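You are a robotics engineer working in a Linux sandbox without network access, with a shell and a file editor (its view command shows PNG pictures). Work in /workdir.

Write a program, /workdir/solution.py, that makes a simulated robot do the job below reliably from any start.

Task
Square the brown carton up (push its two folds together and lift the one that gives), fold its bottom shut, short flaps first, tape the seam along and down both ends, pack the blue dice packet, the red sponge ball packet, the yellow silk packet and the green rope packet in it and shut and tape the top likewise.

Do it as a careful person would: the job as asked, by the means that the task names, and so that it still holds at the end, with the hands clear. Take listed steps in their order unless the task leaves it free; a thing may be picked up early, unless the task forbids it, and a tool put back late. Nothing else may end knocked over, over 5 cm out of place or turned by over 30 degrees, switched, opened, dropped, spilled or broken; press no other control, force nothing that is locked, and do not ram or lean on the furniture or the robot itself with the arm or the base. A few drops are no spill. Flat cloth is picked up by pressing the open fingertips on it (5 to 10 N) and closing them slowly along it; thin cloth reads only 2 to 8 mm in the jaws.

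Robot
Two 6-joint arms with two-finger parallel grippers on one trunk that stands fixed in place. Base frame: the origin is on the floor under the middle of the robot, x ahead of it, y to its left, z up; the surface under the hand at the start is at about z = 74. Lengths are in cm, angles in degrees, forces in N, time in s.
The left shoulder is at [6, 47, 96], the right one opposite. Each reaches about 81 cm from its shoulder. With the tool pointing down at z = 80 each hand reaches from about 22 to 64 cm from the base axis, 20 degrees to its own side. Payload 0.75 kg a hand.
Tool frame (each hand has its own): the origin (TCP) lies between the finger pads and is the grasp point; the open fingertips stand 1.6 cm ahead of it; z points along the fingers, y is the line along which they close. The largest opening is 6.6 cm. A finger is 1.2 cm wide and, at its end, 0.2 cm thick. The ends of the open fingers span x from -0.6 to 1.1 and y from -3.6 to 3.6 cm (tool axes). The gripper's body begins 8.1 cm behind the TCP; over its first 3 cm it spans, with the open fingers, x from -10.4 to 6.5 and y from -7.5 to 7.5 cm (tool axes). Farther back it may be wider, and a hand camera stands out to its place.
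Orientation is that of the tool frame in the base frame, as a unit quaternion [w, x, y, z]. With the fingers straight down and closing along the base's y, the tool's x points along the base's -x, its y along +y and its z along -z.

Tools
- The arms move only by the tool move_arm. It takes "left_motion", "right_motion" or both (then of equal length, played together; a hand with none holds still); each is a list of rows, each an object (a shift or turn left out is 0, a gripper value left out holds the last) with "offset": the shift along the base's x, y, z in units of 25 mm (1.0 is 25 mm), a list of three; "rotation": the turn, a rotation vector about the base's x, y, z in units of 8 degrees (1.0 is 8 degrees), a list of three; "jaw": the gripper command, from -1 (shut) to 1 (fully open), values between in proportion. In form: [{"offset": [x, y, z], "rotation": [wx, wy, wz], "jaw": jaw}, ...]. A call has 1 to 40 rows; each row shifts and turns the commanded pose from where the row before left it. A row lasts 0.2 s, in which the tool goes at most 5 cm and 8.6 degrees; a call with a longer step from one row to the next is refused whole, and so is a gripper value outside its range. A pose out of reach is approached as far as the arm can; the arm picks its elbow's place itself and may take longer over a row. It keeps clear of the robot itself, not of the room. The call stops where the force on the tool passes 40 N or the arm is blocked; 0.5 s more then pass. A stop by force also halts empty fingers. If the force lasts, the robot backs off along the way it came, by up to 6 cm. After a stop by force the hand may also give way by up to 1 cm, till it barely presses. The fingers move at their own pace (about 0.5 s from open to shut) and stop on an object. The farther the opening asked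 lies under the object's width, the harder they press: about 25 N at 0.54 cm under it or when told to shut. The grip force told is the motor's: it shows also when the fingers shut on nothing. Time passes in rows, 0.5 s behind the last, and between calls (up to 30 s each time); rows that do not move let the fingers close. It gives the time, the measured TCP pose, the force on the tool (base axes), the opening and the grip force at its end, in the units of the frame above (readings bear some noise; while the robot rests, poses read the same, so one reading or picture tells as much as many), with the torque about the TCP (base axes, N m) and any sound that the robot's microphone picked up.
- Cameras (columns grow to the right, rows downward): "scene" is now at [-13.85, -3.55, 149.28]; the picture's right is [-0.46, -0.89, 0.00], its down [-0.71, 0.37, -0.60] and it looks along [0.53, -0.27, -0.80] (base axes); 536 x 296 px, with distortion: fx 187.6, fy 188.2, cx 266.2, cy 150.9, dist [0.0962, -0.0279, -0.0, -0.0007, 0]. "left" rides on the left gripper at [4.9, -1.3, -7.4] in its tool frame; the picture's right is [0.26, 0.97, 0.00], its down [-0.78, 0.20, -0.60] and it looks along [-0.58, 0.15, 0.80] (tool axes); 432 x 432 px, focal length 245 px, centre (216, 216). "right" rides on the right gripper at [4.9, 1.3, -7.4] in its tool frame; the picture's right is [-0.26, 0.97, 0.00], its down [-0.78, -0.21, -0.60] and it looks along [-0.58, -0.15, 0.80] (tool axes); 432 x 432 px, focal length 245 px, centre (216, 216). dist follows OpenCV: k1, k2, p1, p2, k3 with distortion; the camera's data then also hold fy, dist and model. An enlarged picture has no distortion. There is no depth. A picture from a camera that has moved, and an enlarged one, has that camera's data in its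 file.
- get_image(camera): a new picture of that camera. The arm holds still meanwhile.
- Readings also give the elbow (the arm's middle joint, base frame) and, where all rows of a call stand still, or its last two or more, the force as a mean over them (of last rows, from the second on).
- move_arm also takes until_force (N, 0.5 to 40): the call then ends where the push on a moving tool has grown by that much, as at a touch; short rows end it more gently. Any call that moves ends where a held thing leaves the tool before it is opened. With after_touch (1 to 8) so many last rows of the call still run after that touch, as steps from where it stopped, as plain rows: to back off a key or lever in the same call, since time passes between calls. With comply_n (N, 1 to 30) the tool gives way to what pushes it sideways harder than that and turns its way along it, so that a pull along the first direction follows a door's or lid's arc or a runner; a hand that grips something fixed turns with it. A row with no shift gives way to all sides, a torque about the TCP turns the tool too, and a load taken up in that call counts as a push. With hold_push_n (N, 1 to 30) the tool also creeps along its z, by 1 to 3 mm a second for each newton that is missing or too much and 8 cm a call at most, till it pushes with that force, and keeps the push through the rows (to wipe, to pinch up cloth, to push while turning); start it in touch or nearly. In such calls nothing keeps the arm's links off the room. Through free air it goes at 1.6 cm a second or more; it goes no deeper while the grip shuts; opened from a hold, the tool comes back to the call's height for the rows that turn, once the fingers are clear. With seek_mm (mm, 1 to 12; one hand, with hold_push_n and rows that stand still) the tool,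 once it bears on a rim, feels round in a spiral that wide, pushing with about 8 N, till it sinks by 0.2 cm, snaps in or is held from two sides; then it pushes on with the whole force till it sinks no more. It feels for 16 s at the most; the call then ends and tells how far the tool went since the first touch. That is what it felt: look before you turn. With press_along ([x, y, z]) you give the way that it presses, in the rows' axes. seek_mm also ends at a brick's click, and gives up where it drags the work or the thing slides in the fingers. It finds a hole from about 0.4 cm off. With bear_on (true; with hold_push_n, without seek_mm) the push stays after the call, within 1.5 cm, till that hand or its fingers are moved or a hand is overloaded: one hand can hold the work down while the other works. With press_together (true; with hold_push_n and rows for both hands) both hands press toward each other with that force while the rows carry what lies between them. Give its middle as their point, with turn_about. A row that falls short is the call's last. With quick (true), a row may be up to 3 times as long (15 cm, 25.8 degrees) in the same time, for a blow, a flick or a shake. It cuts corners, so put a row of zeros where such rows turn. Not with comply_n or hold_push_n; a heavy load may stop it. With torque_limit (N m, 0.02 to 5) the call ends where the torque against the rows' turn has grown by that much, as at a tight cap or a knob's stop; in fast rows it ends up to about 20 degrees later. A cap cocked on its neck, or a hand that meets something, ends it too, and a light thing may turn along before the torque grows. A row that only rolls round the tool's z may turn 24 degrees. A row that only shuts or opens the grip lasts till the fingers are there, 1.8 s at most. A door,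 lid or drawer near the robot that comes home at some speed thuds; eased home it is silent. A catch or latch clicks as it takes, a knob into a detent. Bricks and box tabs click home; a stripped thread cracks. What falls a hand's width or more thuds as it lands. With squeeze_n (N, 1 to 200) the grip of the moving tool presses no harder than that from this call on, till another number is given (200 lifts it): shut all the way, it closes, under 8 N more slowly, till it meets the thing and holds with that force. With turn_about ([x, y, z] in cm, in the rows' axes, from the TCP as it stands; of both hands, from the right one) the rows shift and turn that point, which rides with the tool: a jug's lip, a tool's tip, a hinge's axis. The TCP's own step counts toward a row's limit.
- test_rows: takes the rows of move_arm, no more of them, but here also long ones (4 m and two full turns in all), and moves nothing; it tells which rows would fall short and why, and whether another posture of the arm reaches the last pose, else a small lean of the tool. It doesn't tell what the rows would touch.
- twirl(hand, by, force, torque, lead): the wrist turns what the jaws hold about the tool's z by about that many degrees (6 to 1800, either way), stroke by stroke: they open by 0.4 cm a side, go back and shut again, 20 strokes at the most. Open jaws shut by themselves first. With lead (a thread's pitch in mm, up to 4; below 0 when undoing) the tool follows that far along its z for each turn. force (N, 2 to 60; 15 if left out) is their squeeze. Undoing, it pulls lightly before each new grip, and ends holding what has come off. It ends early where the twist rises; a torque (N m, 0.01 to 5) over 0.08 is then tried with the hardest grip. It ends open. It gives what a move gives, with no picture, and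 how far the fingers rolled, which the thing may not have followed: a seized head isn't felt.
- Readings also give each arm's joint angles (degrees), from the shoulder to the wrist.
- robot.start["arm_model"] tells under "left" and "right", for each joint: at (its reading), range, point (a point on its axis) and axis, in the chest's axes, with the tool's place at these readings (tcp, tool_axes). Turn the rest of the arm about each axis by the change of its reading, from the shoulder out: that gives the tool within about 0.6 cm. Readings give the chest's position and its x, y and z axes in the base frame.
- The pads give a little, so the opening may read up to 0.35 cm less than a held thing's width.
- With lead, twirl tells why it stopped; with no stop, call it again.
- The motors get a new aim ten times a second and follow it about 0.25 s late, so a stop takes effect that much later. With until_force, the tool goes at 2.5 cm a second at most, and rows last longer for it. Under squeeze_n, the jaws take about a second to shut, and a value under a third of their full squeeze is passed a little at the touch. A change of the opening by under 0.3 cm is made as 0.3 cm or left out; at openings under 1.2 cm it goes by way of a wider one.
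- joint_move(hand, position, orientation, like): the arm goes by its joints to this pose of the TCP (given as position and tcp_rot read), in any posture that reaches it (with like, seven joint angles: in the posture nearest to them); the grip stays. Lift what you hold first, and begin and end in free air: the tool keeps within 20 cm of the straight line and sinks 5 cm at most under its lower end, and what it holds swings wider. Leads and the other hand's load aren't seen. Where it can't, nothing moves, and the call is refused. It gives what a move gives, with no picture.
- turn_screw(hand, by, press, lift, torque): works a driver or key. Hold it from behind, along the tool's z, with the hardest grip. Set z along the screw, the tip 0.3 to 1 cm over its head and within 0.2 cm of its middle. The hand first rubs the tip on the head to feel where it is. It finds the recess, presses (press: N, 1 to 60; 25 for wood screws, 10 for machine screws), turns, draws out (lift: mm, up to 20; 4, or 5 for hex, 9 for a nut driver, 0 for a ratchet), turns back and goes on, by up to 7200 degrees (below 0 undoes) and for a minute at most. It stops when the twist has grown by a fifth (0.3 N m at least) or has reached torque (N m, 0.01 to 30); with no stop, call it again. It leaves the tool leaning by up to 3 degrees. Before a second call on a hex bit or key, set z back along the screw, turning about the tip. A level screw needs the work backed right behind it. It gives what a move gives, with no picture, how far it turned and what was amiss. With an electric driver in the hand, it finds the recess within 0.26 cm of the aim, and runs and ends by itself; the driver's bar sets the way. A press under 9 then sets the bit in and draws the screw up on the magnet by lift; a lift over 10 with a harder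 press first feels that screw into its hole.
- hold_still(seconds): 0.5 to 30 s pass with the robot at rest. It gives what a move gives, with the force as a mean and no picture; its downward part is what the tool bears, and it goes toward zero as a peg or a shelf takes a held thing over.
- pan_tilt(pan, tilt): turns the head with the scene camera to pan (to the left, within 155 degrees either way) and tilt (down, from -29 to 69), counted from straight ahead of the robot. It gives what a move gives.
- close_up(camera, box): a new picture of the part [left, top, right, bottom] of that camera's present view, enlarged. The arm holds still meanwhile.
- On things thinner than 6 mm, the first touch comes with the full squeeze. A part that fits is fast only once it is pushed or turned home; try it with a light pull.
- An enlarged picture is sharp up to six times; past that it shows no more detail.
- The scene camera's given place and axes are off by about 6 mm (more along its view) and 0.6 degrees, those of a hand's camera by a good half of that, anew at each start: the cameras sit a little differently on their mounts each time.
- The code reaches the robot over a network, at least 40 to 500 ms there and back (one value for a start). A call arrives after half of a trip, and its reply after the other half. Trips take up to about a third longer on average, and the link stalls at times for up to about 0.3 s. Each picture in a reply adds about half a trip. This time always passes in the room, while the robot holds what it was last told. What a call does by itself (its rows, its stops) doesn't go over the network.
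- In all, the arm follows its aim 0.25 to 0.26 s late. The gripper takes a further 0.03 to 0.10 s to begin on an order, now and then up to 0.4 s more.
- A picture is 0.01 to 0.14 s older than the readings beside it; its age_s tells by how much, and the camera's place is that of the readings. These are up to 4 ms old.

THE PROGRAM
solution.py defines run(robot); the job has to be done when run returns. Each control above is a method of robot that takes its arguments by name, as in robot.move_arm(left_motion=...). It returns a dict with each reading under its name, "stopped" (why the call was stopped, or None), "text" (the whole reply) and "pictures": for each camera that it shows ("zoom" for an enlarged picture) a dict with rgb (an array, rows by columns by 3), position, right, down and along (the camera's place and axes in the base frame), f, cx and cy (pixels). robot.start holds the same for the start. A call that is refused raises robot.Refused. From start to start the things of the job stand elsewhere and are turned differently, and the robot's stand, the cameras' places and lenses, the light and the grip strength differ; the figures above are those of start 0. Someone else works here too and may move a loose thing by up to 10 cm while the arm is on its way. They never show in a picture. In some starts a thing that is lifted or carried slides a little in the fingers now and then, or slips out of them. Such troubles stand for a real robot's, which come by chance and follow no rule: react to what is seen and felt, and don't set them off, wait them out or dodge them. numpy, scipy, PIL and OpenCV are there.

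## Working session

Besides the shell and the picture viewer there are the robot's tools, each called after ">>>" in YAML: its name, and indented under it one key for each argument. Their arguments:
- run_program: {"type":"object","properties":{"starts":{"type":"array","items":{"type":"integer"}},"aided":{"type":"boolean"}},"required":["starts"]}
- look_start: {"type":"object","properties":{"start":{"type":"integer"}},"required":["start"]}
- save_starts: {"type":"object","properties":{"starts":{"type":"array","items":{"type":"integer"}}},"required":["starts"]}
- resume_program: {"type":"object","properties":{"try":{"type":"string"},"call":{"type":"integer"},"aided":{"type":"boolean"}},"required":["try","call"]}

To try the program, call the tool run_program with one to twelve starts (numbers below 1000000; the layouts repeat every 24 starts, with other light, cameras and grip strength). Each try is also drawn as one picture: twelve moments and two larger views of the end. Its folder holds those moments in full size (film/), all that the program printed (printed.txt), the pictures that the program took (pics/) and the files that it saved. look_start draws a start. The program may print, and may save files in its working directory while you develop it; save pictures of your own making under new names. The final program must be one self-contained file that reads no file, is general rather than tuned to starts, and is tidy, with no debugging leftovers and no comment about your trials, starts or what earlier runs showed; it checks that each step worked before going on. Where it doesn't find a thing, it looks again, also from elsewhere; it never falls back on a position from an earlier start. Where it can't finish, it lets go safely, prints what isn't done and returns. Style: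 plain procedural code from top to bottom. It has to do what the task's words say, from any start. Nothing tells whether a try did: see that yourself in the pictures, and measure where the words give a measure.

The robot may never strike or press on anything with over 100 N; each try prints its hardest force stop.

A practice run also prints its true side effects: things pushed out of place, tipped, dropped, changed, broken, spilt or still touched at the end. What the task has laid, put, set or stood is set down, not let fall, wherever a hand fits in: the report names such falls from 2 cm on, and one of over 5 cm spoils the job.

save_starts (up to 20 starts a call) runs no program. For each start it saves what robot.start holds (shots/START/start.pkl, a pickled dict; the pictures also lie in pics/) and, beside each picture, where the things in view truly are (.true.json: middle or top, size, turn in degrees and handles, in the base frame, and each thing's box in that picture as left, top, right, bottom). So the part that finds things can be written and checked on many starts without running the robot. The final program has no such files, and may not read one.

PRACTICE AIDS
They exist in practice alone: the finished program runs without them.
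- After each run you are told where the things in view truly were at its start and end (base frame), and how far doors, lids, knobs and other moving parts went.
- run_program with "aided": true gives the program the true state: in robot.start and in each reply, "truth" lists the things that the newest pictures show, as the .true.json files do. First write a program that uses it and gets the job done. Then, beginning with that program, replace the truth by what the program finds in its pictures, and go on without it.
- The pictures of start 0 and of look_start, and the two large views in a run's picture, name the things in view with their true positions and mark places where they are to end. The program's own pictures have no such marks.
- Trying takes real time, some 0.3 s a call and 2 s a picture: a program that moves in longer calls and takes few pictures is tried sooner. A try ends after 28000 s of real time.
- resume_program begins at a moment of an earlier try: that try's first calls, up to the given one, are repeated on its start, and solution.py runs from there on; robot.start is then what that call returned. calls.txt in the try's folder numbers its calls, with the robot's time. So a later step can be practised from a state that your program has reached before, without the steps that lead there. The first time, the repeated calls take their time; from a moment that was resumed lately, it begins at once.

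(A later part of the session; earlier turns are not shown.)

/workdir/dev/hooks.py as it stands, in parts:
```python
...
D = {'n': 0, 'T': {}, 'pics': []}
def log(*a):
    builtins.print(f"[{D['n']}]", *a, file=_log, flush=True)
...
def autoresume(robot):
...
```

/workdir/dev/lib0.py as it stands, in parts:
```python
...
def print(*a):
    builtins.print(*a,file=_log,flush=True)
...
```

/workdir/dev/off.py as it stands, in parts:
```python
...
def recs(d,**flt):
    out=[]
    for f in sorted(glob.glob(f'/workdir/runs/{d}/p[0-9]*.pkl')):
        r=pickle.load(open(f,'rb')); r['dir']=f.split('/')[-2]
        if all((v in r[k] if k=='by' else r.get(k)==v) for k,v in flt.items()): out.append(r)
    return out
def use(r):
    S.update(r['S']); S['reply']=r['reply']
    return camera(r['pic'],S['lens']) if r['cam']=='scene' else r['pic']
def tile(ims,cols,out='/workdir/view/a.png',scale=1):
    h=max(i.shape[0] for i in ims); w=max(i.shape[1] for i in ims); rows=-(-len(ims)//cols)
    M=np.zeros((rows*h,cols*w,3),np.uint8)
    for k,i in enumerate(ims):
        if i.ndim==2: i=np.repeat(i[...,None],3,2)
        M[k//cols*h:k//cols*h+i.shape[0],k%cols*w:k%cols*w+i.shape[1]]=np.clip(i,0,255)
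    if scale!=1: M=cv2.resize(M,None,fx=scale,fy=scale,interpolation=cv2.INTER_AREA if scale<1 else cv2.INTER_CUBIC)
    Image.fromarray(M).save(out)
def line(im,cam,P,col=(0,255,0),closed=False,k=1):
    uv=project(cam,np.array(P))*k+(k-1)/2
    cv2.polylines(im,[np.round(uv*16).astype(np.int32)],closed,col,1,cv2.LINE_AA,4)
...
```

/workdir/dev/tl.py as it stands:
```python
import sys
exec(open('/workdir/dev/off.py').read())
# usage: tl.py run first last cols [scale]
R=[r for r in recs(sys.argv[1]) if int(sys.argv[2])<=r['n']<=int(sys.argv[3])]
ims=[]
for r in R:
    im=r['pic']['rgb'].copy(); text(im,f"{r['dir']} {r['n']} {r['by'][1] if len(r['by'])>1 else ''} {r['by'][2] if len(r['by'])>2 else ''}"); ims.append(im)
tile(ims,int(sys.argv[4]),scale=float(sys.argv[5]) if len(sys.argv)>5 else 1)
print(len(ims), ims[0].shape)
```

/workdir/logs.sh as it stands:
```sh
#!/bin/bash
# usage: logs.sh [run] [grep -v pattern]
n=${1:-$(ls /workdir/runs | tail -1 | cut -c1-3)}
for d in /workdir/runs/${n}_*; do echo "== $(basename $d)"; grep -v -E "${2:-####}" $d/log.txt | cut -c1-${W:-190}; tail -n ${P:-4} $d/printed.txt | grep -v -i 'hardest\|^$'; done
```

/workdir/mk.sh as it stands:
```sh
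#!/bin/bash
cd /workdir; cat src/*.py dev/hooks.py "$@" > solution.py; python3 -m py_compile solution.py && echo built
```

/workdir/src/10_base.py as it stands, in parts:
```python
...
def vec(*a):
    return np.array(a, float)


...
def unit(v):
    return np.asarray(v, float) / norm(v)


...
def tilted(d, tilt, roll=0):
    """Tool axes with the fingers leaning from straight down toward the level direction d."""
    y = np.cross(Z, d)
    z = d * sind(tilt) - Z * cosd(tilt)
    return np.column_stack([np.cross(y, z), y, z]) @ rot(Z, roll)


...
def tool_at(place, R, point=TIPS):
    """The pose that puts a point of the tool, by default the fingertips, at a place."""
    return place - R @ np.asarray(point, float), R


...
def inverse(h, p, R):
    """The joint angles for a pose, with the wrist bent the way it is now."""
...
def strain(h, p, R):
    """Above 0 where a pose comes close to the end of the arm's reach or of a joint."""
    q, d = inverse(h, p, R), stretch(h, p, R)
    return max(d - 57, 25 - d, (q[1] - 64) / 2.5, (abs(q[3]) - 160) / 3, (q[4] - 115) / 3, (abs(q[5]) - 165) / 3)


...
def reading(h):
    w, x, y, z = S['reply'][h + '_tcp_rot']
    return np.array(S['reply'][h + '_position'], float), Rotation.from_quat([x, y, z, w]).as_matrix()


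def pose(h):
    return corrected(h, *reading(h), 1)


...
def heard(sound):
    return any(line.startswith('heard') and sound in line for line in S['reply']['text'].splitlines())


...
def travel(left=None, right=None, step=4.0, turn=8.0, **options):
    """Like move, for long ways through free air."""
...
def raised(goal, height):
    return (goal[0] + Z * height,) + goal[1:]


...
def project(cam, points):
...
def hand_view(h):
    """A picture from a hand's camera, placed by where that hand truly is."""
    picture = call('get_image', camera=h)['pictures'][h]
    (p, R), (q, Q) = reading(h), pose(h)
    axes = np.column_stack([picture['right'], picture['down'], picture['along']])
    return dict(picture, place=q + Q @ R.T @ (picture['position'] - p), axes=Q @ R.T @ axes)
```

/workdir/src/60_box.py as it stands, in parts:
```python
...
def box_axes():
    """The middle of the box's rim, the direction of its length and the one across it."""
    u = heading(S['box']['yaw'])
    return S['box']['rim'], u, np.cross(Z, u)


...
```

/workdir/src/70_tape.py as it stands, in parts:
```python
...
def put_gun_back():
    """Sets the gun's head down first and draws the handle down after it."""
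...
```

```bash
cd /workdir; W=220 ./logs.sh 091 '  A ' | head -70
```

```text
== 091_start4
[927] seat [42.7 -0.4 -1.1 -2.8] 94 true tilt 91 est 89.6
[941] 0 2 0  | 0 [12.7 -1.  -4.4] l4 t90 p-3.8 | 0 [12.4 -0.8 -2.9] l4 t90 p-3.9 | 1 [12.6 -0.5 -1.3] l5 t90 p-4.1 [36.2, -22.3, 79.2]
[944]   >> heard: snap
[947] seat [42.7 -0.2 -1.1 -4. ] 98 true tilt 92 est 89.5
[961] -6 2 0  | 0 [12.5 -0.8 -4.4] l-3 t91 p-4.3 | 0 [12.7 -0.9 -3.2] l-1 t90 p-4.8 | 0 [12.6 -0.8 -1.7] l-1 t88 p-4.4 [36.2, -22.3, 79.2]
[964]   >> heard: snap
[965]   >> right row 2 (row 2: joint 3 at its end ; short by 0.7 cm and 1.0 degrees)
[967] seat [40.  -0.4 -1.3 -3.9] 70 true tilt 89 est 90.0
[981] 4 2 0  | 1 [12.4 -0.1 -4.1] l7 t90 p-4.5 | 0 [12.6 -0.2 -3.2] l8 t90 p-4.6 | 1 [12.4 -0.  -1.6] l8 t90 p-4.6 [36.2, -22.3, 79.2]
[984]   >> heard: snap
[987] seat [40.2 -0.6 -1.2 -4.7] 94 true tilt 92 est 89.1
[1001] 0 1.3 0  | 0 [12.6 -0.1 -4.4] l2 t91 p-3.5 | 0 [12.6 -0.2 -2.9] l2 t91 p-3.5 | 1 [12.6 -0.1 -1.4] l2 t90 p-3.7 [36.2, -22.3, 79.2]
[1004]   >> heard: snap
[1007] seat [40.1 -0.6 -1.2 -5.4] 94 true tilt 92 est 90.0
[1021] 0 2 4  | 0 [12.4 -0.4 -4.4] l3 t90 p-5.4 | 0 [12.6 -0.2 -2.6] l4 t90 p-5.5 | 0 [12.4 -0.1 -1.4] l4 t90 p-5.7 [36.2, -22.3, 79.2]
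[1024]   >> heard: snap
[1027] seat [41.1 -0.6 -1.2 -5.5] 94 true tilt 91 est 89.5
[1041] 0 2 -4  | 0 [12.4 -0.6 -4.1] l3 t90 p-5.0 | 0 [12.3 -0.7 -3.2] l3 t90 p-5.2 | 0 [12.5 -0.3 -1.5] l4 t90 p-5.3 [36.2, -22.3, 79.2]
[1044]   >> heard: snap
[1047] seat [39.9 -1.  -1.3 -5.7] 89 true tilt 92 est 89.8
[1061] 0 2 8  | 0 [12.4 -0.2 -4. ] l3 t91 p-5.6 | 0 [12.6  0.  -2.9] l4 t90 p-5.5 | 1 [12.5  0.2 -1.1] l4 t90 p-5.4 [36.1, -22.3, 79.2]
[1064]   >> heard: snap
[1067] seat [41.5 -0.8 -1.3 -5.7] 90 true tilt 91 est 89.4
[1081] 0 2 -8  | 0 [12.4 -1.2 -4.4] l3 t90 p-5.2 | 0 [12.5 -1.  -2.9] l4 t90 p-5.5 | 0 [12.5 -0.9 -1.5] l4 t90 p-5.8 [36.1, -22.3, 79.2]
[1084]   >> heard: snap
```

```bash
cd /workdir; cat > dev/x2.py <<'E'
def run(robot):
    autoresume(robot); D['dbg']=0; D['stage']='x'
    put_gun_back()
    rim,u,w=box_axes()
    for t,k,z in ((0,16,8),(20,17,5)):
        R=min((tilted(-u,t,0),),key=lambda R:0)
        goal=tool_at(rim+u*k+Z*z,R); log(strain('right',*goal),inverse('right',*goal))
        travel(right=[raised(goal,8),goal]); hand_view('right')
    for t,k,z in ((0,16,8),(30,17,3)):
        goal=tool_at(rim+u*k-w*8+Z*z,tilted(unit(w-u),t,0)); log(strain('right',*goal),inverse('right',*goal))
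        travel(right=[raised(goal,8),goal]); hand_view('right')
E
./mk.sh dev/x2.py
```

```text
built
```

>>> resume_program:
  try: "087_start4"
  call: 1022
  aided: true

```text
start 4: the program ran to its end; ended at 1748 s after 19 calls; force stops 0; side effects: none; picture: runs/092_start4/film.png
truly, at the start (base frame, cm): blue dice packet middle [50.9, 4.5, 76.0], turned 3.0 degrees; brown carton inside top [34.7, -18.7, 81.8], turned -8.0 degrees; red sponge ball packet middle [45.3, 11.0, 76.5], turned -2.0 degrees; yellow silk packet middle [50.3, 17.6, 75.8], turned 2.0 degrees; green rope packet middle [46.2, 23.8, 76.3], turned -3.0 degrees; brown carton left bottom flap middle [30.7, -22.3, 74.8], turned to 0.0 degrees (shut 90.0, open 0.0); brown carton front bottom flap middle [34.1, -23.1, 74.2], turned to 0.0 degrees (shut 90.0, open 0.0); brown carton left wall middle [31.8, -13.9, 74.8], turned to 2.0 degrees (shut 90.0, open 0.0); brown carton back bottom flap middle [49.0, -25.1, 75.1], turned to 0.0 degrees (shut 90.0, open 0.0); brown carton back wall middle [50.2, -16.3, 75.1], turned to 178.0 degrees (shut 90.0, open 0.0); brown carton left top flap middle [33.0, -5.4, 74.8], turned to 0.0 degrees (shut 90.0, open 0.0); brown carton front top flap middle [36.5, -5.5, 74.2], turned to 0.0 degrees (shut 90.0, open 0.0); brown carton back top flap middle [51.3, -7.5, 75.1], turned to 0.0 degrees (shut 90.0, open 0.0); red tape gun middle [44.4, -43.8, 76.9], turned 17.0 degrees; stock tray middle [48.3, 14.0, 74.6], turned 0.0 degrees; carton leaflet middle [74.7, -12.8, 87.3], turned -89.0 degrees
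truly, at the end (base frame, cm): brown carton middle [36.2, -22.3, 79.2], turned 163.0 degrees; brown carton left top flap middle [45.4, -17.0, 83.9], turned to 90.7 degrees (shut 90.0, open 0.0); brown carton left wall middle [49.1, -18.1, 79.2], turned to 89.7 degrees (shut 90.0, open 0.0); brown carton front top flap middle [37.3, -18.6, 84.3], turned to 90.0 degrees (shut 90.0, open 0.0); brown carton back top flap middle [39.5, -11.2, 84.3], turned to 90.4 degrees (shut 90.0, open 0.0); red tape gun middle [45.8, -51.7, 76.9], turned 13.0 degrees; brown carton back wall middle [40.5, -7.5, 79.2], turned to 90.3 degrees (shut 90.0, open 0.0); brown carton right top flap middle [31.3, -12.8, 83.9], turned to 90.4 degrees (shut 90.0, open 0.0); carton leaflet middle [74.7, -12.8, 87.3], turned -89.0 degrees; brown carton right wall middle [27.7, -11.7, 79.2], turned to 89.7 degrees (shut 90.0, open 0.0); red t-shirt middle [59.4, 42.7, 79.0], its own corners (two of the hem, then the upper outer ends) [[55.1, 32.8, 74.6], [56.9, 36.0, 74.5], [63.4, 33.0, 77.4], [61.9, 33.0, 74.8]], the middle of its top edge [61.6, 48.5, 82.3], 12% lying open; washing basket middle [60.0, 43.0, 78.2], turned -180.0 degrees; stock tray middle [48.5, 13.8, 74.6], turned 1.0 degrees
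truly, parts that move: brown carton left bottom flap turns from 90 (shut) to 0 (open) degrees: 0 at the start, 0 to 0 on the way, 0 at the end; brown carton front bottom flap turns from 90 (shut) to 0 (open) degrees: 0 at the start, 0 to 0 on the way, 0 at the end; brown carton left wall turns from 90 (shut) to 0 (open) degrees: 2 at the start, 2 to 89.7 on the way, 89.7 at the end; brown carton back bottom flap turns from 90 (shut) to 0 (open) degrees: 0 at the start, 0 to 0 on the way, 0 at the end; brown carton back wall turns from 90 (shut) to 0 (open) degrees: 178 at the start, 90.3 to 178 on the way, 90.3 at the end; brown carton left top flap turns from 90 (shut) to 0 (open) degrees: 0 at the start, 0 to 90.7 on the way, 90.7 at the end; brown carton front top flap turns from 90 (shut) to 0 (open) degrees: 0 at the start, 0 to 90.2 on the way, 90 at the end; brown carton back top flap turns from 90 (shut) to 0 (open) degrees: 0 at the start, 0 to 90.4 on the way, 90.4 at the end
```

```bash
cd /workdir; W=220 ./logs.sh 092 '  A ' | head -70; python3 dev/tl.py '092*' 1000 1200 4
```

```text
== 092_start4
[1022] 087_start4 back2 0.10
[1033] 0.5997623080950731 [  30.1   42.8   47.4    0.    89.8 -132.9]
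[1035] 5.30757278358422 [  24.3   66.1   11.3   14.7  117.2 -133.6]
[1037] -4.432085828800496 [ 23.9  29.4  70.9  -0.   79.7 -94.1]
[1039] -3.7825717355956243 [  11.2   39.5   68.3   28.9   82.6 -113.2]
4 (432, 432, 3)
```

View /workdir/view/a.png

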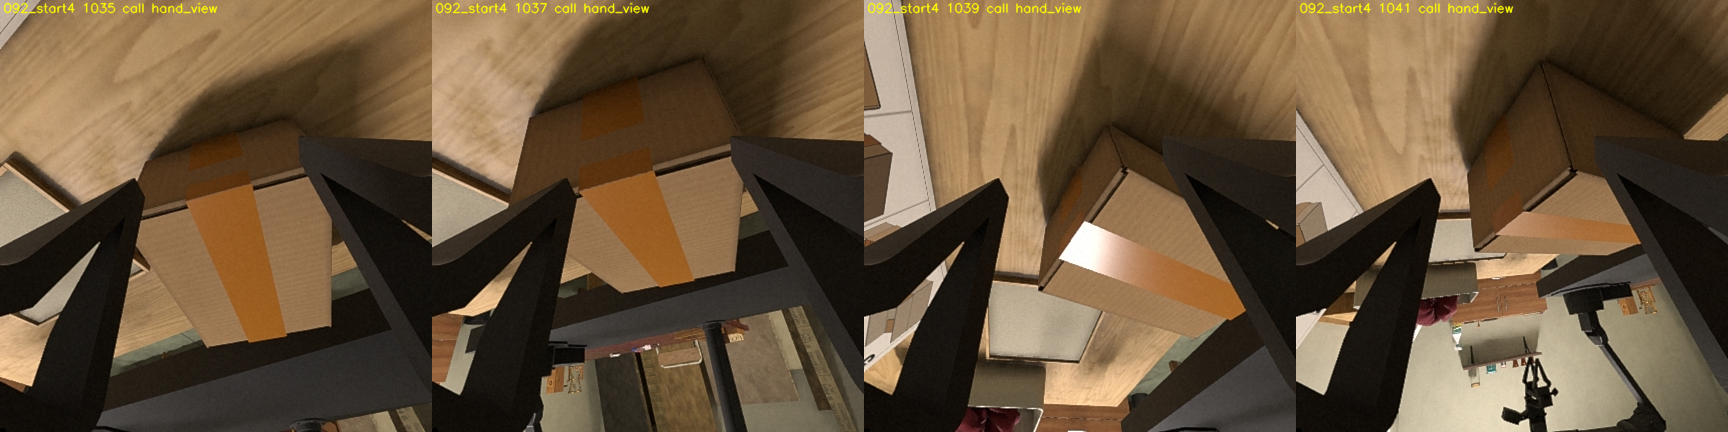

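```bash
cd /workdir; python3 - <<'E'
exec(open('/workdir/dev/off.py').read())
for run,a,b in (('080*',361,376),('086*',926,941),('087*',930,951),('090*',926,1062),('091*',926,1082),('080*',417,434),('087*',994,1013),('088*',1000,1012)):
    s=run
    for r in recs(run):
        if not a<=r['n']<=b or 'red tape gun' not in r['seen']: continue
        cam=use(r); rim,u,w=box_axes(); T=vec(*r['reply']['right_torque'])@w
        s+=f" {'|' if 'measure_gun' in r['by'] else ''}{T:.2f}{'R' if heard('rip') else ''}"
    print(s)
E
```

```text
080* 0.19 0.15 -0.11 -0.46 -0.46 -0.74R -0.80R -0.80R
086* 0.18 0.17 -0.26 -0.62 -0.62 -1.28 -1.30R -1.37R
087* 0.20 0.20 0.24 0.28 -0.30 -0.46 -0.46 -0.84 -1.12 -1.09 -0.58R
090* |0.36 -1.14 -1.12 -1.12R |0.00 -1.24 -1.16 -1.02 |0.33 -0.62 -0.41 -0.64 |0.37 -0.61 -0.57 -0.61 |0.28 -0.22 -0.14 -0.18 |0.39 -0.28 -0.16 0.17 |0.38 -0.72 -1.30 -1.27
091* |0.02 -1.16 -1.27 -1.28R |0.10 -1.35 -1.16 -1.39 |0.22 -0.76R -1.27 -1.26R |0.09 -1.19 -1.15 -1.19R |0.23 -1.51 -1.21 -1.48 |-0.18 -1.39 -1.56 -1.53 |-0.08 -1.29 -1.42 -1.52R |0.17 -1.48 -1.12 -1.40
080* 0.51 0.58 0.58 0.76 0.76 0.78 0.72R 0.76 0.79 0.79
087* 0.53 0.56 0.55 0.68 0.40 0.40 0.81 0.43 0.62 0.72 0.72
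088* 0.65 0.70 0.86 0.96R 1.08 1.29R
```

```bash
cd /workdir; python3 - <<'E'
exec(open('/workdir/dev/off.py').read())
def hv(r):
    use(r); h=r['cam']; picture=r['pic']; (p, R), (q, Q) = reading(h), pose(h)
    axes = np.column_stack([picture['right'], picture['down'], picture['along']])
    return dict(picture, place=q + Q @ R.T @ (picture['position'] - p), axes=Q @ R.T @ axes)
ims=[]
def wall(cam,end):
    rim,u,w=box_axes(); a,z=np.meshgrid(np.arange(9,-9,-.05),np.arange(2,-12,-.05))
    uv=project(cam,rim+u*end*11.4+a[...,None]*w+z[...,None]*Z).astype(np.float32)
    im=cv2.remap(cam['rgb'],uv[...,0],uv[...,1],cv2.INTER_CUBIC); im=np.clip(im*1.6,0,255).astype(np.uint8)
    for k in range(0,-11,-1): cv2.line(im,(0,int((2-k)/.05)),(8+8*(k%5==0),int((2-k)/.05)),(255,255,0))
    ims.append(im)
for r in recs('092*')[:2]: wall(hv(r),1)
for run,n in (('080*',443),('087*',1022)):
    r=[r for r in recs(run) if r['n']==n][0]; wall(use(r),-1)
for run,n in (('087*',1022),('080*',443),('086*',1020),('079*',403)):
    r=[r for r in recs(run) if r['n']==n][0]; cam=use(r); rim,u,w=box_axes(); x,a=np.meshgrid(np.arange(13,-13,-.072),np.arange(10,-10,-.072))
    uv=project(cam,rim+Z*.2+x[...,None]*u+a[...,None]*w).astype(np.float32); ims.append(cv2.remap(cam['rgb'],uv[...,0],uv[...,1],cv2.INTER_CUBIC))
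tile(ims,4,scale=1.2)
E
```

```text
(no output)
```

View /workdir/view/a.png

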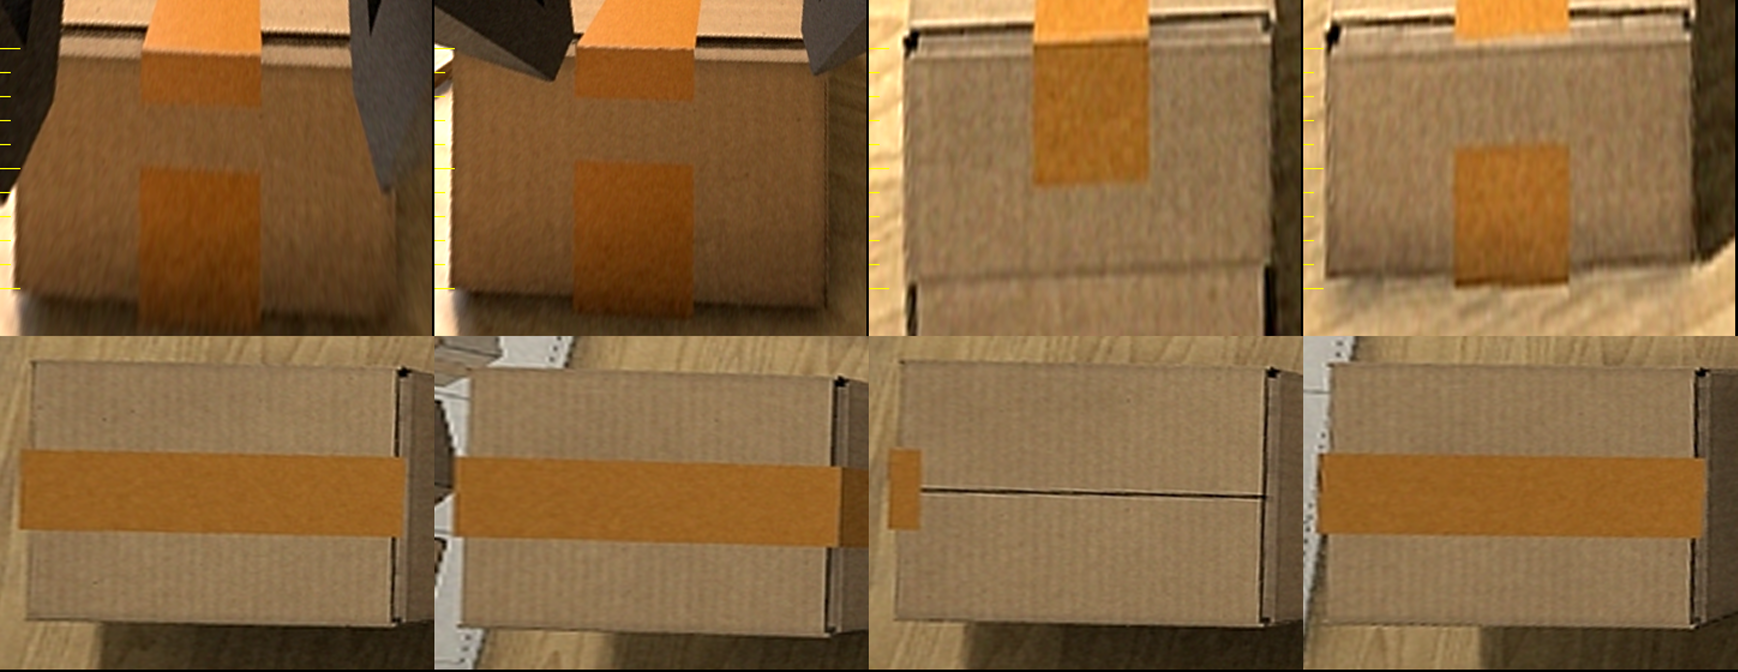

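```bash
cd /workdir && wc -l src/*.py dev/*.py && cat src/10_base.py
```

```text
   357 src/10_base.py
   168 src/20_see.py
   111 src/30_calibrate.py
   203 src/50_flat.py
   240 src/60_box.py
   169 src/70_tape.py
   156 src/80_pack.py
    11 src/90_run.py
    53 dev/_cur.py
    11 dev/drv.py
    13 dev/e1.py
     9 dev/e10.py
    25 dev/e11.py
    10 dev/e12.py
    19 dev/e13.py
    15 dev/e14.py
    16 dev/e15.py
     4 dev/e16.py
    12 dev/e17.py
    13 dev/e18.py
    19 dev/e19.py
    13 dev/e2.py
     5 dev/e20.py
    15 dev/e21.py
    12 dev/e22.py
     9 dev/e23.py
    20 dev/e24.py
     7 dev/e25.py
    30 dev/e26.py
    22 dev/e3.py
    17 dev/e4.py
    17 dev/e5.py
    23 dev/e6.py
    22 dev/e7.py
    20 dev/e8.py
    29 dev/e9.py
    13 dev/f1.py
     4 dev/f2.py
     6 dev/f3.py
    41 dev/f4.py
    19 dev/fitk.py
    38 dev/g1.py
   172 dev/hooks.py
    14 dev/kin.py
    24 dev/lay.py
   242 dev/lib0.py
    44 dev/off.py
    16 dev/ortho.py
    44 dev/s1.py
    43 dev/s2.py
    31 dev/s3.py
   165 dev/steps.py
    18 dev/t1.py
     9 dev/tl.py
    27 dev/viz.py
    22 dev/wp.py
    18 dev/x1.py
    11 dev/x2.py
  2916 total
import cv2
import numpy as np
from scipy import ndimage
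from scipy.optimize import least_squares
from scipy.spatial.transform import Rotation

# Lengths are in cm and angles in degrees, in the base frame.
TABLE = 74.0
HANDS = ('left', 'right')
SIDE = {'left': 1, 'right': -1}
Z = np.array([0.0, 0.0, 1.0])
FLAT = np.array([1.0, 1.0, 0.0])
TIPS = np.array([0.35, 0.0, 1.6])

# What is known about this run: readings, aims, calibration and where things are.
S = {}


class Trouble(Exception):
    """A step that did not work and that trying again did not mend."""


# ---------------------------------------------------------------- geometry

def vec(*a):
    return np.array(a, float)


def sind(a):
    return np.sin(np.radians(a))


def cosd(a):
    return np.cos(np.radians(a))


def norm(v):
    return float(np.linalg.norm(v))


def unit(v):
    return np.asarray(v, float) / norm(v)


def wrap(a, period=360, middle=0):
    return (a - middle + period / 2) % period - period / 2 + middle


def heading(a):
    return vec(cosd(a), sind(a), 0)


def bearing(v):
    return float(np.degrees(np.arctan2(v[1], v[0])))


def level(p, z):
    return vec(p[0], p[1], z)


def turned(v):
    """The matrix of a rotation vector."""
    return Rotation.from_rotvec(np.radians(v)).as_matrix()


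def rot(axis, a):
    return turned(unit(axis) * a)


def rotvec(R):
    return np.degrees(Rotation.from_matrix(R).as_rotvec())


def tilted(d, tilt, roll=0):
    """Tool axes with the fingers leaning from straight down toward the level direction d."""
    y = np.cross(Z, d)
    z = d * sind(tilt) - Z * cosd(tilt)
    return np.column_stack([np.cross(y, z), y, z]) @ rot(Z, roll)


def pointing(z, x):
    """Tool axes with the fingers along z and the tool's x as near to x as can be."""
    x = unit(x - z * (x @ z))
    return np.column_stack([x, np.cross(z, x), z])


def finger_back(s):
    """The point s cm up the fingers' edge on the side of the camera's mount, in tool axes."""
    return vec(-0.14 - 0.35 * s, 0, 1.6 - 0.94 * s)


def finger_front(s):
    """The same on the side of the hand's camera."""
    return vec(0.85 + 0.19 * s, 0, 1.6 - 0.98 * s)


def tool_at(place, R, point=TIPS):
    """The pose that puts a point of the tool, by default the fingertips, at a place."""
    return place - R @ np.asarray(point, float), R


# ---------------------------------------------------------------- the arms

def shoulder(h):
    return vec(6, 47 * SIDE[h], 96)


def forward(h, q):
    """The tool's pose at six joint angles."""
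    y = vec(0, 1, 0)
    upper = turned(Z * q[0]) @ turned(y * q[1])
    fore = upper @ turned(y * q[2])
    R = fore @ turned(Z * q[3]) @ turned(y * q[4]) @ turned(Z * q[5])
    return shoulder(h) + upper @ vec(5.96, 0, 30) + fore[:, 2] * 30 + R[:, 2] * 19.97, R


def stretch(h, p, R):
    """How far the wrist lies from the shoulder; the arm is straight at about 60."""
    return norm(p - R[:, 2] * 19.97 - shoulder(h))


def inverse(h, p, R):
    """The joint angles for a pose, with the wrist bent the way it is now."""
    w = p - R[:, 2] * 19.97 - shoulder(h)
    upper, fore, crook = np.hypot(5.96, 30), 30.0, np.arctan2(5.96, 30)
    d = min(norm(w), upper + fore - 1e-6)
    q0 = np.arctan2(w[1], w[0])
    q1 = np.arctan2(np.hypot(w[0], w[1]), w[2]) - crook
    q1 -= np.arccos((upper ** 2 + d * d - fore ** 2) / (2 * upper * d))
    q2 = np.arccos((d * d - upper ** 2 - fore ** 2) / (2 * upper * fore)) + crook
    M = Rotation.from_euler('ZY', [q0, q1 + q2]).as_matrix().T @ R
    q = np.degrees([q0, q1, q2, np.arctan2(M[1, 2], M[0, 2]),
                    np.arccos(np.clip(M[2, 2], -1, 1)), np.arctan2(M[2, 1], -M[2, 0])])
    if S['reply'][h + '_joint angles'][5] < 0:
        q[3:] = wrap(q[3] + 180), -q[4], wrap(q[5] + 180)
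    return q


def corrected(h, p, R, sign):
    """Takes a pose as read to the true one (sign 1) or back (sign -1)."""
    q = inverse(h, p, R)
    p0, R0 = forward(h, q)
    p1, R1 = forward(h, q + sign * S['offsets'][h])
    return p + p1 - p0, R1 @ R0.T @ R


def strain(h, p, R):
    """Above 0 where a pose comes close to the end of the arm's reach or of a joint."""
    q, d = inverse(h, p, R), stretch(h, p, R)
    return max(d - 57, 25 - d, (q[1] - 64) / 2.5, (abs(q[3]) - 160) / 3, (q[4] - 115) / 3, (abs(q[5]) - 165) / 3)


def easiest(h, options, poses):
    """The first option whose poses lie well within a hand's reach, or else the one nearest to that."""
    return min(options, key=lambda option: max(0, *[strain(h, *w[:2]) for w in poses(option)]))


def in_reach(h, p, R):
    out = p - R[:, 2] * 19.97 - shoulder(h)
    return p - unit(out) * max(0, norm(out) - 59.5), R


def call(name, **args):
    reply = getattr(S['robot'], name)(**args)
    if 'left_position' in reply:
        S['reply'] = reply
    return reply


def reading(h):
    w, x, y, z = S['reply'][h + '_tcp_rot']
    return np.array(S['reply'][h + '_position'], float), Rotation.from_quat([x, y, z, w]).as_matrix()


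def pose(h):
    return corrected(h, *reading(h), 1)


def aim(h):
    return corrected(h, *S['aim'][h], 1)


def gap(h):
    return S['reply'][h + '_finger_gap']


def force(h):
    return vec(*S['reply'][h + '_wrist_force'])


def heard(sound):
    return any(line.startswith('heard') and sound in line for line in S['reply']['text'].splitlines())


def move(left=None, right=None, step=3.0, turn=7.0, still=0, **options):
    """Runs each hand through its waypoints (place, axes[, opening]). False if it was stopped."""
    ways = {h: [w] if isinstance(w, tuple) else list(w) for h, w in zip(HANDS, (left, right)) if w}
    rows = {h: [] for h in ways}
    at = {h: S['aim'][h] for h in ways}
    for k in range(max(map(len, ways.values()))):
        points = {h: w[min(k, len(w) - 1)] for h, w in ways.items()}
        to = {h: in_reach(h, *corrected(h, w[0], w[1], -1)) for h, w in points.items()}
        legs = {h: (to[h][0] - at[h][0], rotvec(to[h][1] @ at[h][1].T)) for h in ways}
        n = int(np.ceil(max(max(norm(d) / step, norm(w) / turn, 0.5) for d, w in legs.values())))
        for h, (d, w) in legs.items():
            row = {'offset': (d / n / 2.5).tolist(), 'rotation': (w / n / 8).tolist()}
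            if len(points[h]) > 2:
                row['jaw'] = float(np.clip(points[h][2] / 3.3 - 1, -1, 1))
            rows[h] += [row] * n
        at = to
    rows = {h: r + [{'offset': [0, 0, 0]}] * still for h, r in rows.items()}
    for first in range(0, len(rows[next(iter(rows))]), 40):
        reply = call('move_arm', **{h + '_motion': r[first:first + 40] for h, r in rows.items()}, **options)
        short = [h for h in ways if reply['stopped'] or h + ' hand out of reach' in reply['text']]
        if short:
            break
    for h in ways:
        S['aim'][h] = reading(h) if h in short else at[h]
    if 'hold_push_n' in options:
        S['crept'] |= set(ways)
    return not short


def shift(left=None, right=None, **options):
    shifts = {h: d for h, d in zip(HANDS, (left, right)) if d is not None}
    return move(**{h: (aim(h)[0] + d, aim(h)[1]) for h, d in shifts.items()}, **options)


def jaws(h, opening, still=3, **options):
    return move(**{h: aim(h) + (opening,)}, still=still, **options)


def between(h, a, b, t):
    """The pose part of the way from a to b, with the wrist's roll kept inside its range."""
    p = a[0] + (b[0] - a[0]) * t
    axis = np.cross(a[1][:, 2], b[1][:, 2])
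    angle = np.degrees(np.arctan2(norm(axis), a[1][:, 2] @ b[1][:, 2]))
    R = rot(axis, angle * t) @ a[1] if angle > 0.01 else a[1]
    roll = inverse(h, *a[:2])[5] * (1 - t) + inverse(h, *b[:2])[5] * t
    return p, R @ rot(Z, roll - inverse(h, p, R)[5])


def travel(left=None, right=None, step=4.0, turn=8.0, **options):
    """Like move, for long ways through free air."""
    ways = {}
    for h, way in zip(HANDS, (left, right)):
        if way:
            ways[h], a = [], aim(h)
            for b in [way] if isinstance(way, tuple) else way:
                ways[h] += [between(h, a, b, t) + b[2:] for t in np.linspace(0, 1, 7)[1:]]
                a = b
    return move(**ways, step=step, turn=turn, **options)


def follow(left=None, right=None, point=(0, 0, 0), mask=1, gain=0.7, cap=4.0, lagging=False, **options):
    """Takes waypoints one call at a time, and adds to each what a point of the tool has lagged so far."""
    ways = {h: w for h, w in zip(HANDS, (left, right)) if w}
    lag = {h: (aim(h)[0] - pose(h)[0]) * lagging for h in ways}
    for points in zip(*ways.values()):
        if not move(**{h: (w[0] + lag[h],) + w[1:] for h, w in zip(ways, points)}, **options):
            return False
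        for h, w in zip(ways, points):
            p, R = pose(h)
            lag[h] = lag[h] + gain * mask * (w[0] - p + (w[1] - R) @ point)
            lag[h] *= min(1, cap / max(norm(lag[h]), 1e-6))
    return True


def come_down(height=4.0, point=(0, 0, 0), **goals):
    """Lowers hands onto their poses from above, all in one direction so that friction stays the same."""
    ways = {h: [(g[0] + Z * height * k,) + g[1:] for k in (1, 0.5, 0.15, 0)] for h, g in goals.items()}
    return follow(**ways, point=point, gain=0.8, step=1.2, still=1)


def raised(goal, height):
    return (goal[0] + Z * height,) + goal[1:]


def relax(*hands):
    """Takes the push out of hands that bear on something."""
    move(**{h: pose(h) for h in hands}, step=1)


def bear_down(h, depth):
    """Aims a hand that rests on something below where it is, so that it presses on."""
    shift(**{h: Z * (pose(h)[0][2] - depth - aim(h)[0][2])}, step=0.4, still=2)


def touch_down(h, depth, push):
    """Lowers a hand till it meets something. Friction can stop it early, so it has to stop twice in one place."""
    goal, last = raised(aim(h), -depth), None
    for _ in range(7):
        if move(**{h: goal}, step=0.4, until_force=push):
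            return False
        if last is not None and norm(pose(h)[0] - last) < 0.15:
            break
        last = pose(h)[0]
    return True


def parked(h):
    return vec(27, 50 * SIDE[h], 104), tilted(heading(0), 0), 6.6


def reset_aim(h):
    """Sets a hand's aim anew in free air, as pressing with a set force shifts it by an unknown way."""
    if h in S['crept']:
        p, R = S['aim'][h]
        x, y, z, w = Rotation.from_matrix(R).as_quat().tolist()
        call('joint_move', hand=h, position=p.tolist(), orientation=[w, x, y, z],
             like=list(S['reply'][h + '_joint angles']))
        S['crept'].remove(h)


def park(*hands):
    """Takes empty hands up and out of the camera's view."""
    up = {h: Z * (103 - pose(h)[0][2]) for h in hands if pose(h)[0][2] < 100}
    if up:
        shift(**up)
    travel(**{h: parked(h) for h in hands})
    for h in hands:
        reset_aim(h)


# ---------------------------------------------------------------- the cameras

def camera(picture, error):
    """A scene picture's camera with its error of place and turn taken out."""
    axes = np.column_stack([picture['right'], picture['down'], picture['along']])
    return dict(picture, place=picture['position'] + error[:3], axes=turned(error[3:]) @ axes)


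def project(cam, points):
    d = (np.asarray(points, float) - cam['place']) @ cam['axes']
    xy = d[..., :2] / d[..., 2:]
    if 'dist' in cam:
        r2 = (xy ** 2).sum(-1, keepdims=True)
        xy = xy * (1 + cam['dist'][0] * r2 + cam['dist'][1] * r2 ** 2)
    return xy * vec(cam['f'], cam.get('fy', cam['f'])) + vec(cam['cx'], cam['cy'])


def look_at(place, half):
    """An enlarged scene picture that shows about half cm above and below a place."""
    cam = camera(S['scene'], S['lens'])
    rows, columns = cam['rgb'].shape[:2]
    r = half * cam['f'] / norm(place - cam['place']) * vec(columns / rows, 1)
    middle = np.clip(project(cam, place), r, vec(columns, rows) - r)
    box = [int(round(v)) for v in (*(middle - r), *(middle + r))]
    return camera(call('close_up', camera='scene', box=box)['pictures']['zoom'], S['lens'])


def hand_view(h):
    """A picture from a hand's camera, placed by where that hand truly is."""
    picture = call('get_image', camera=h)['pictures'][h]
    (p, R), (q, Q) = reading(h), pose(h)
    axes = np.column_stack([picture['right'], picture['down'], picture['along']])
    return dict(picture, place=q + Q @ R.T @ (picture['position'] - p), axes=Q @ R.T @ axes)
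```

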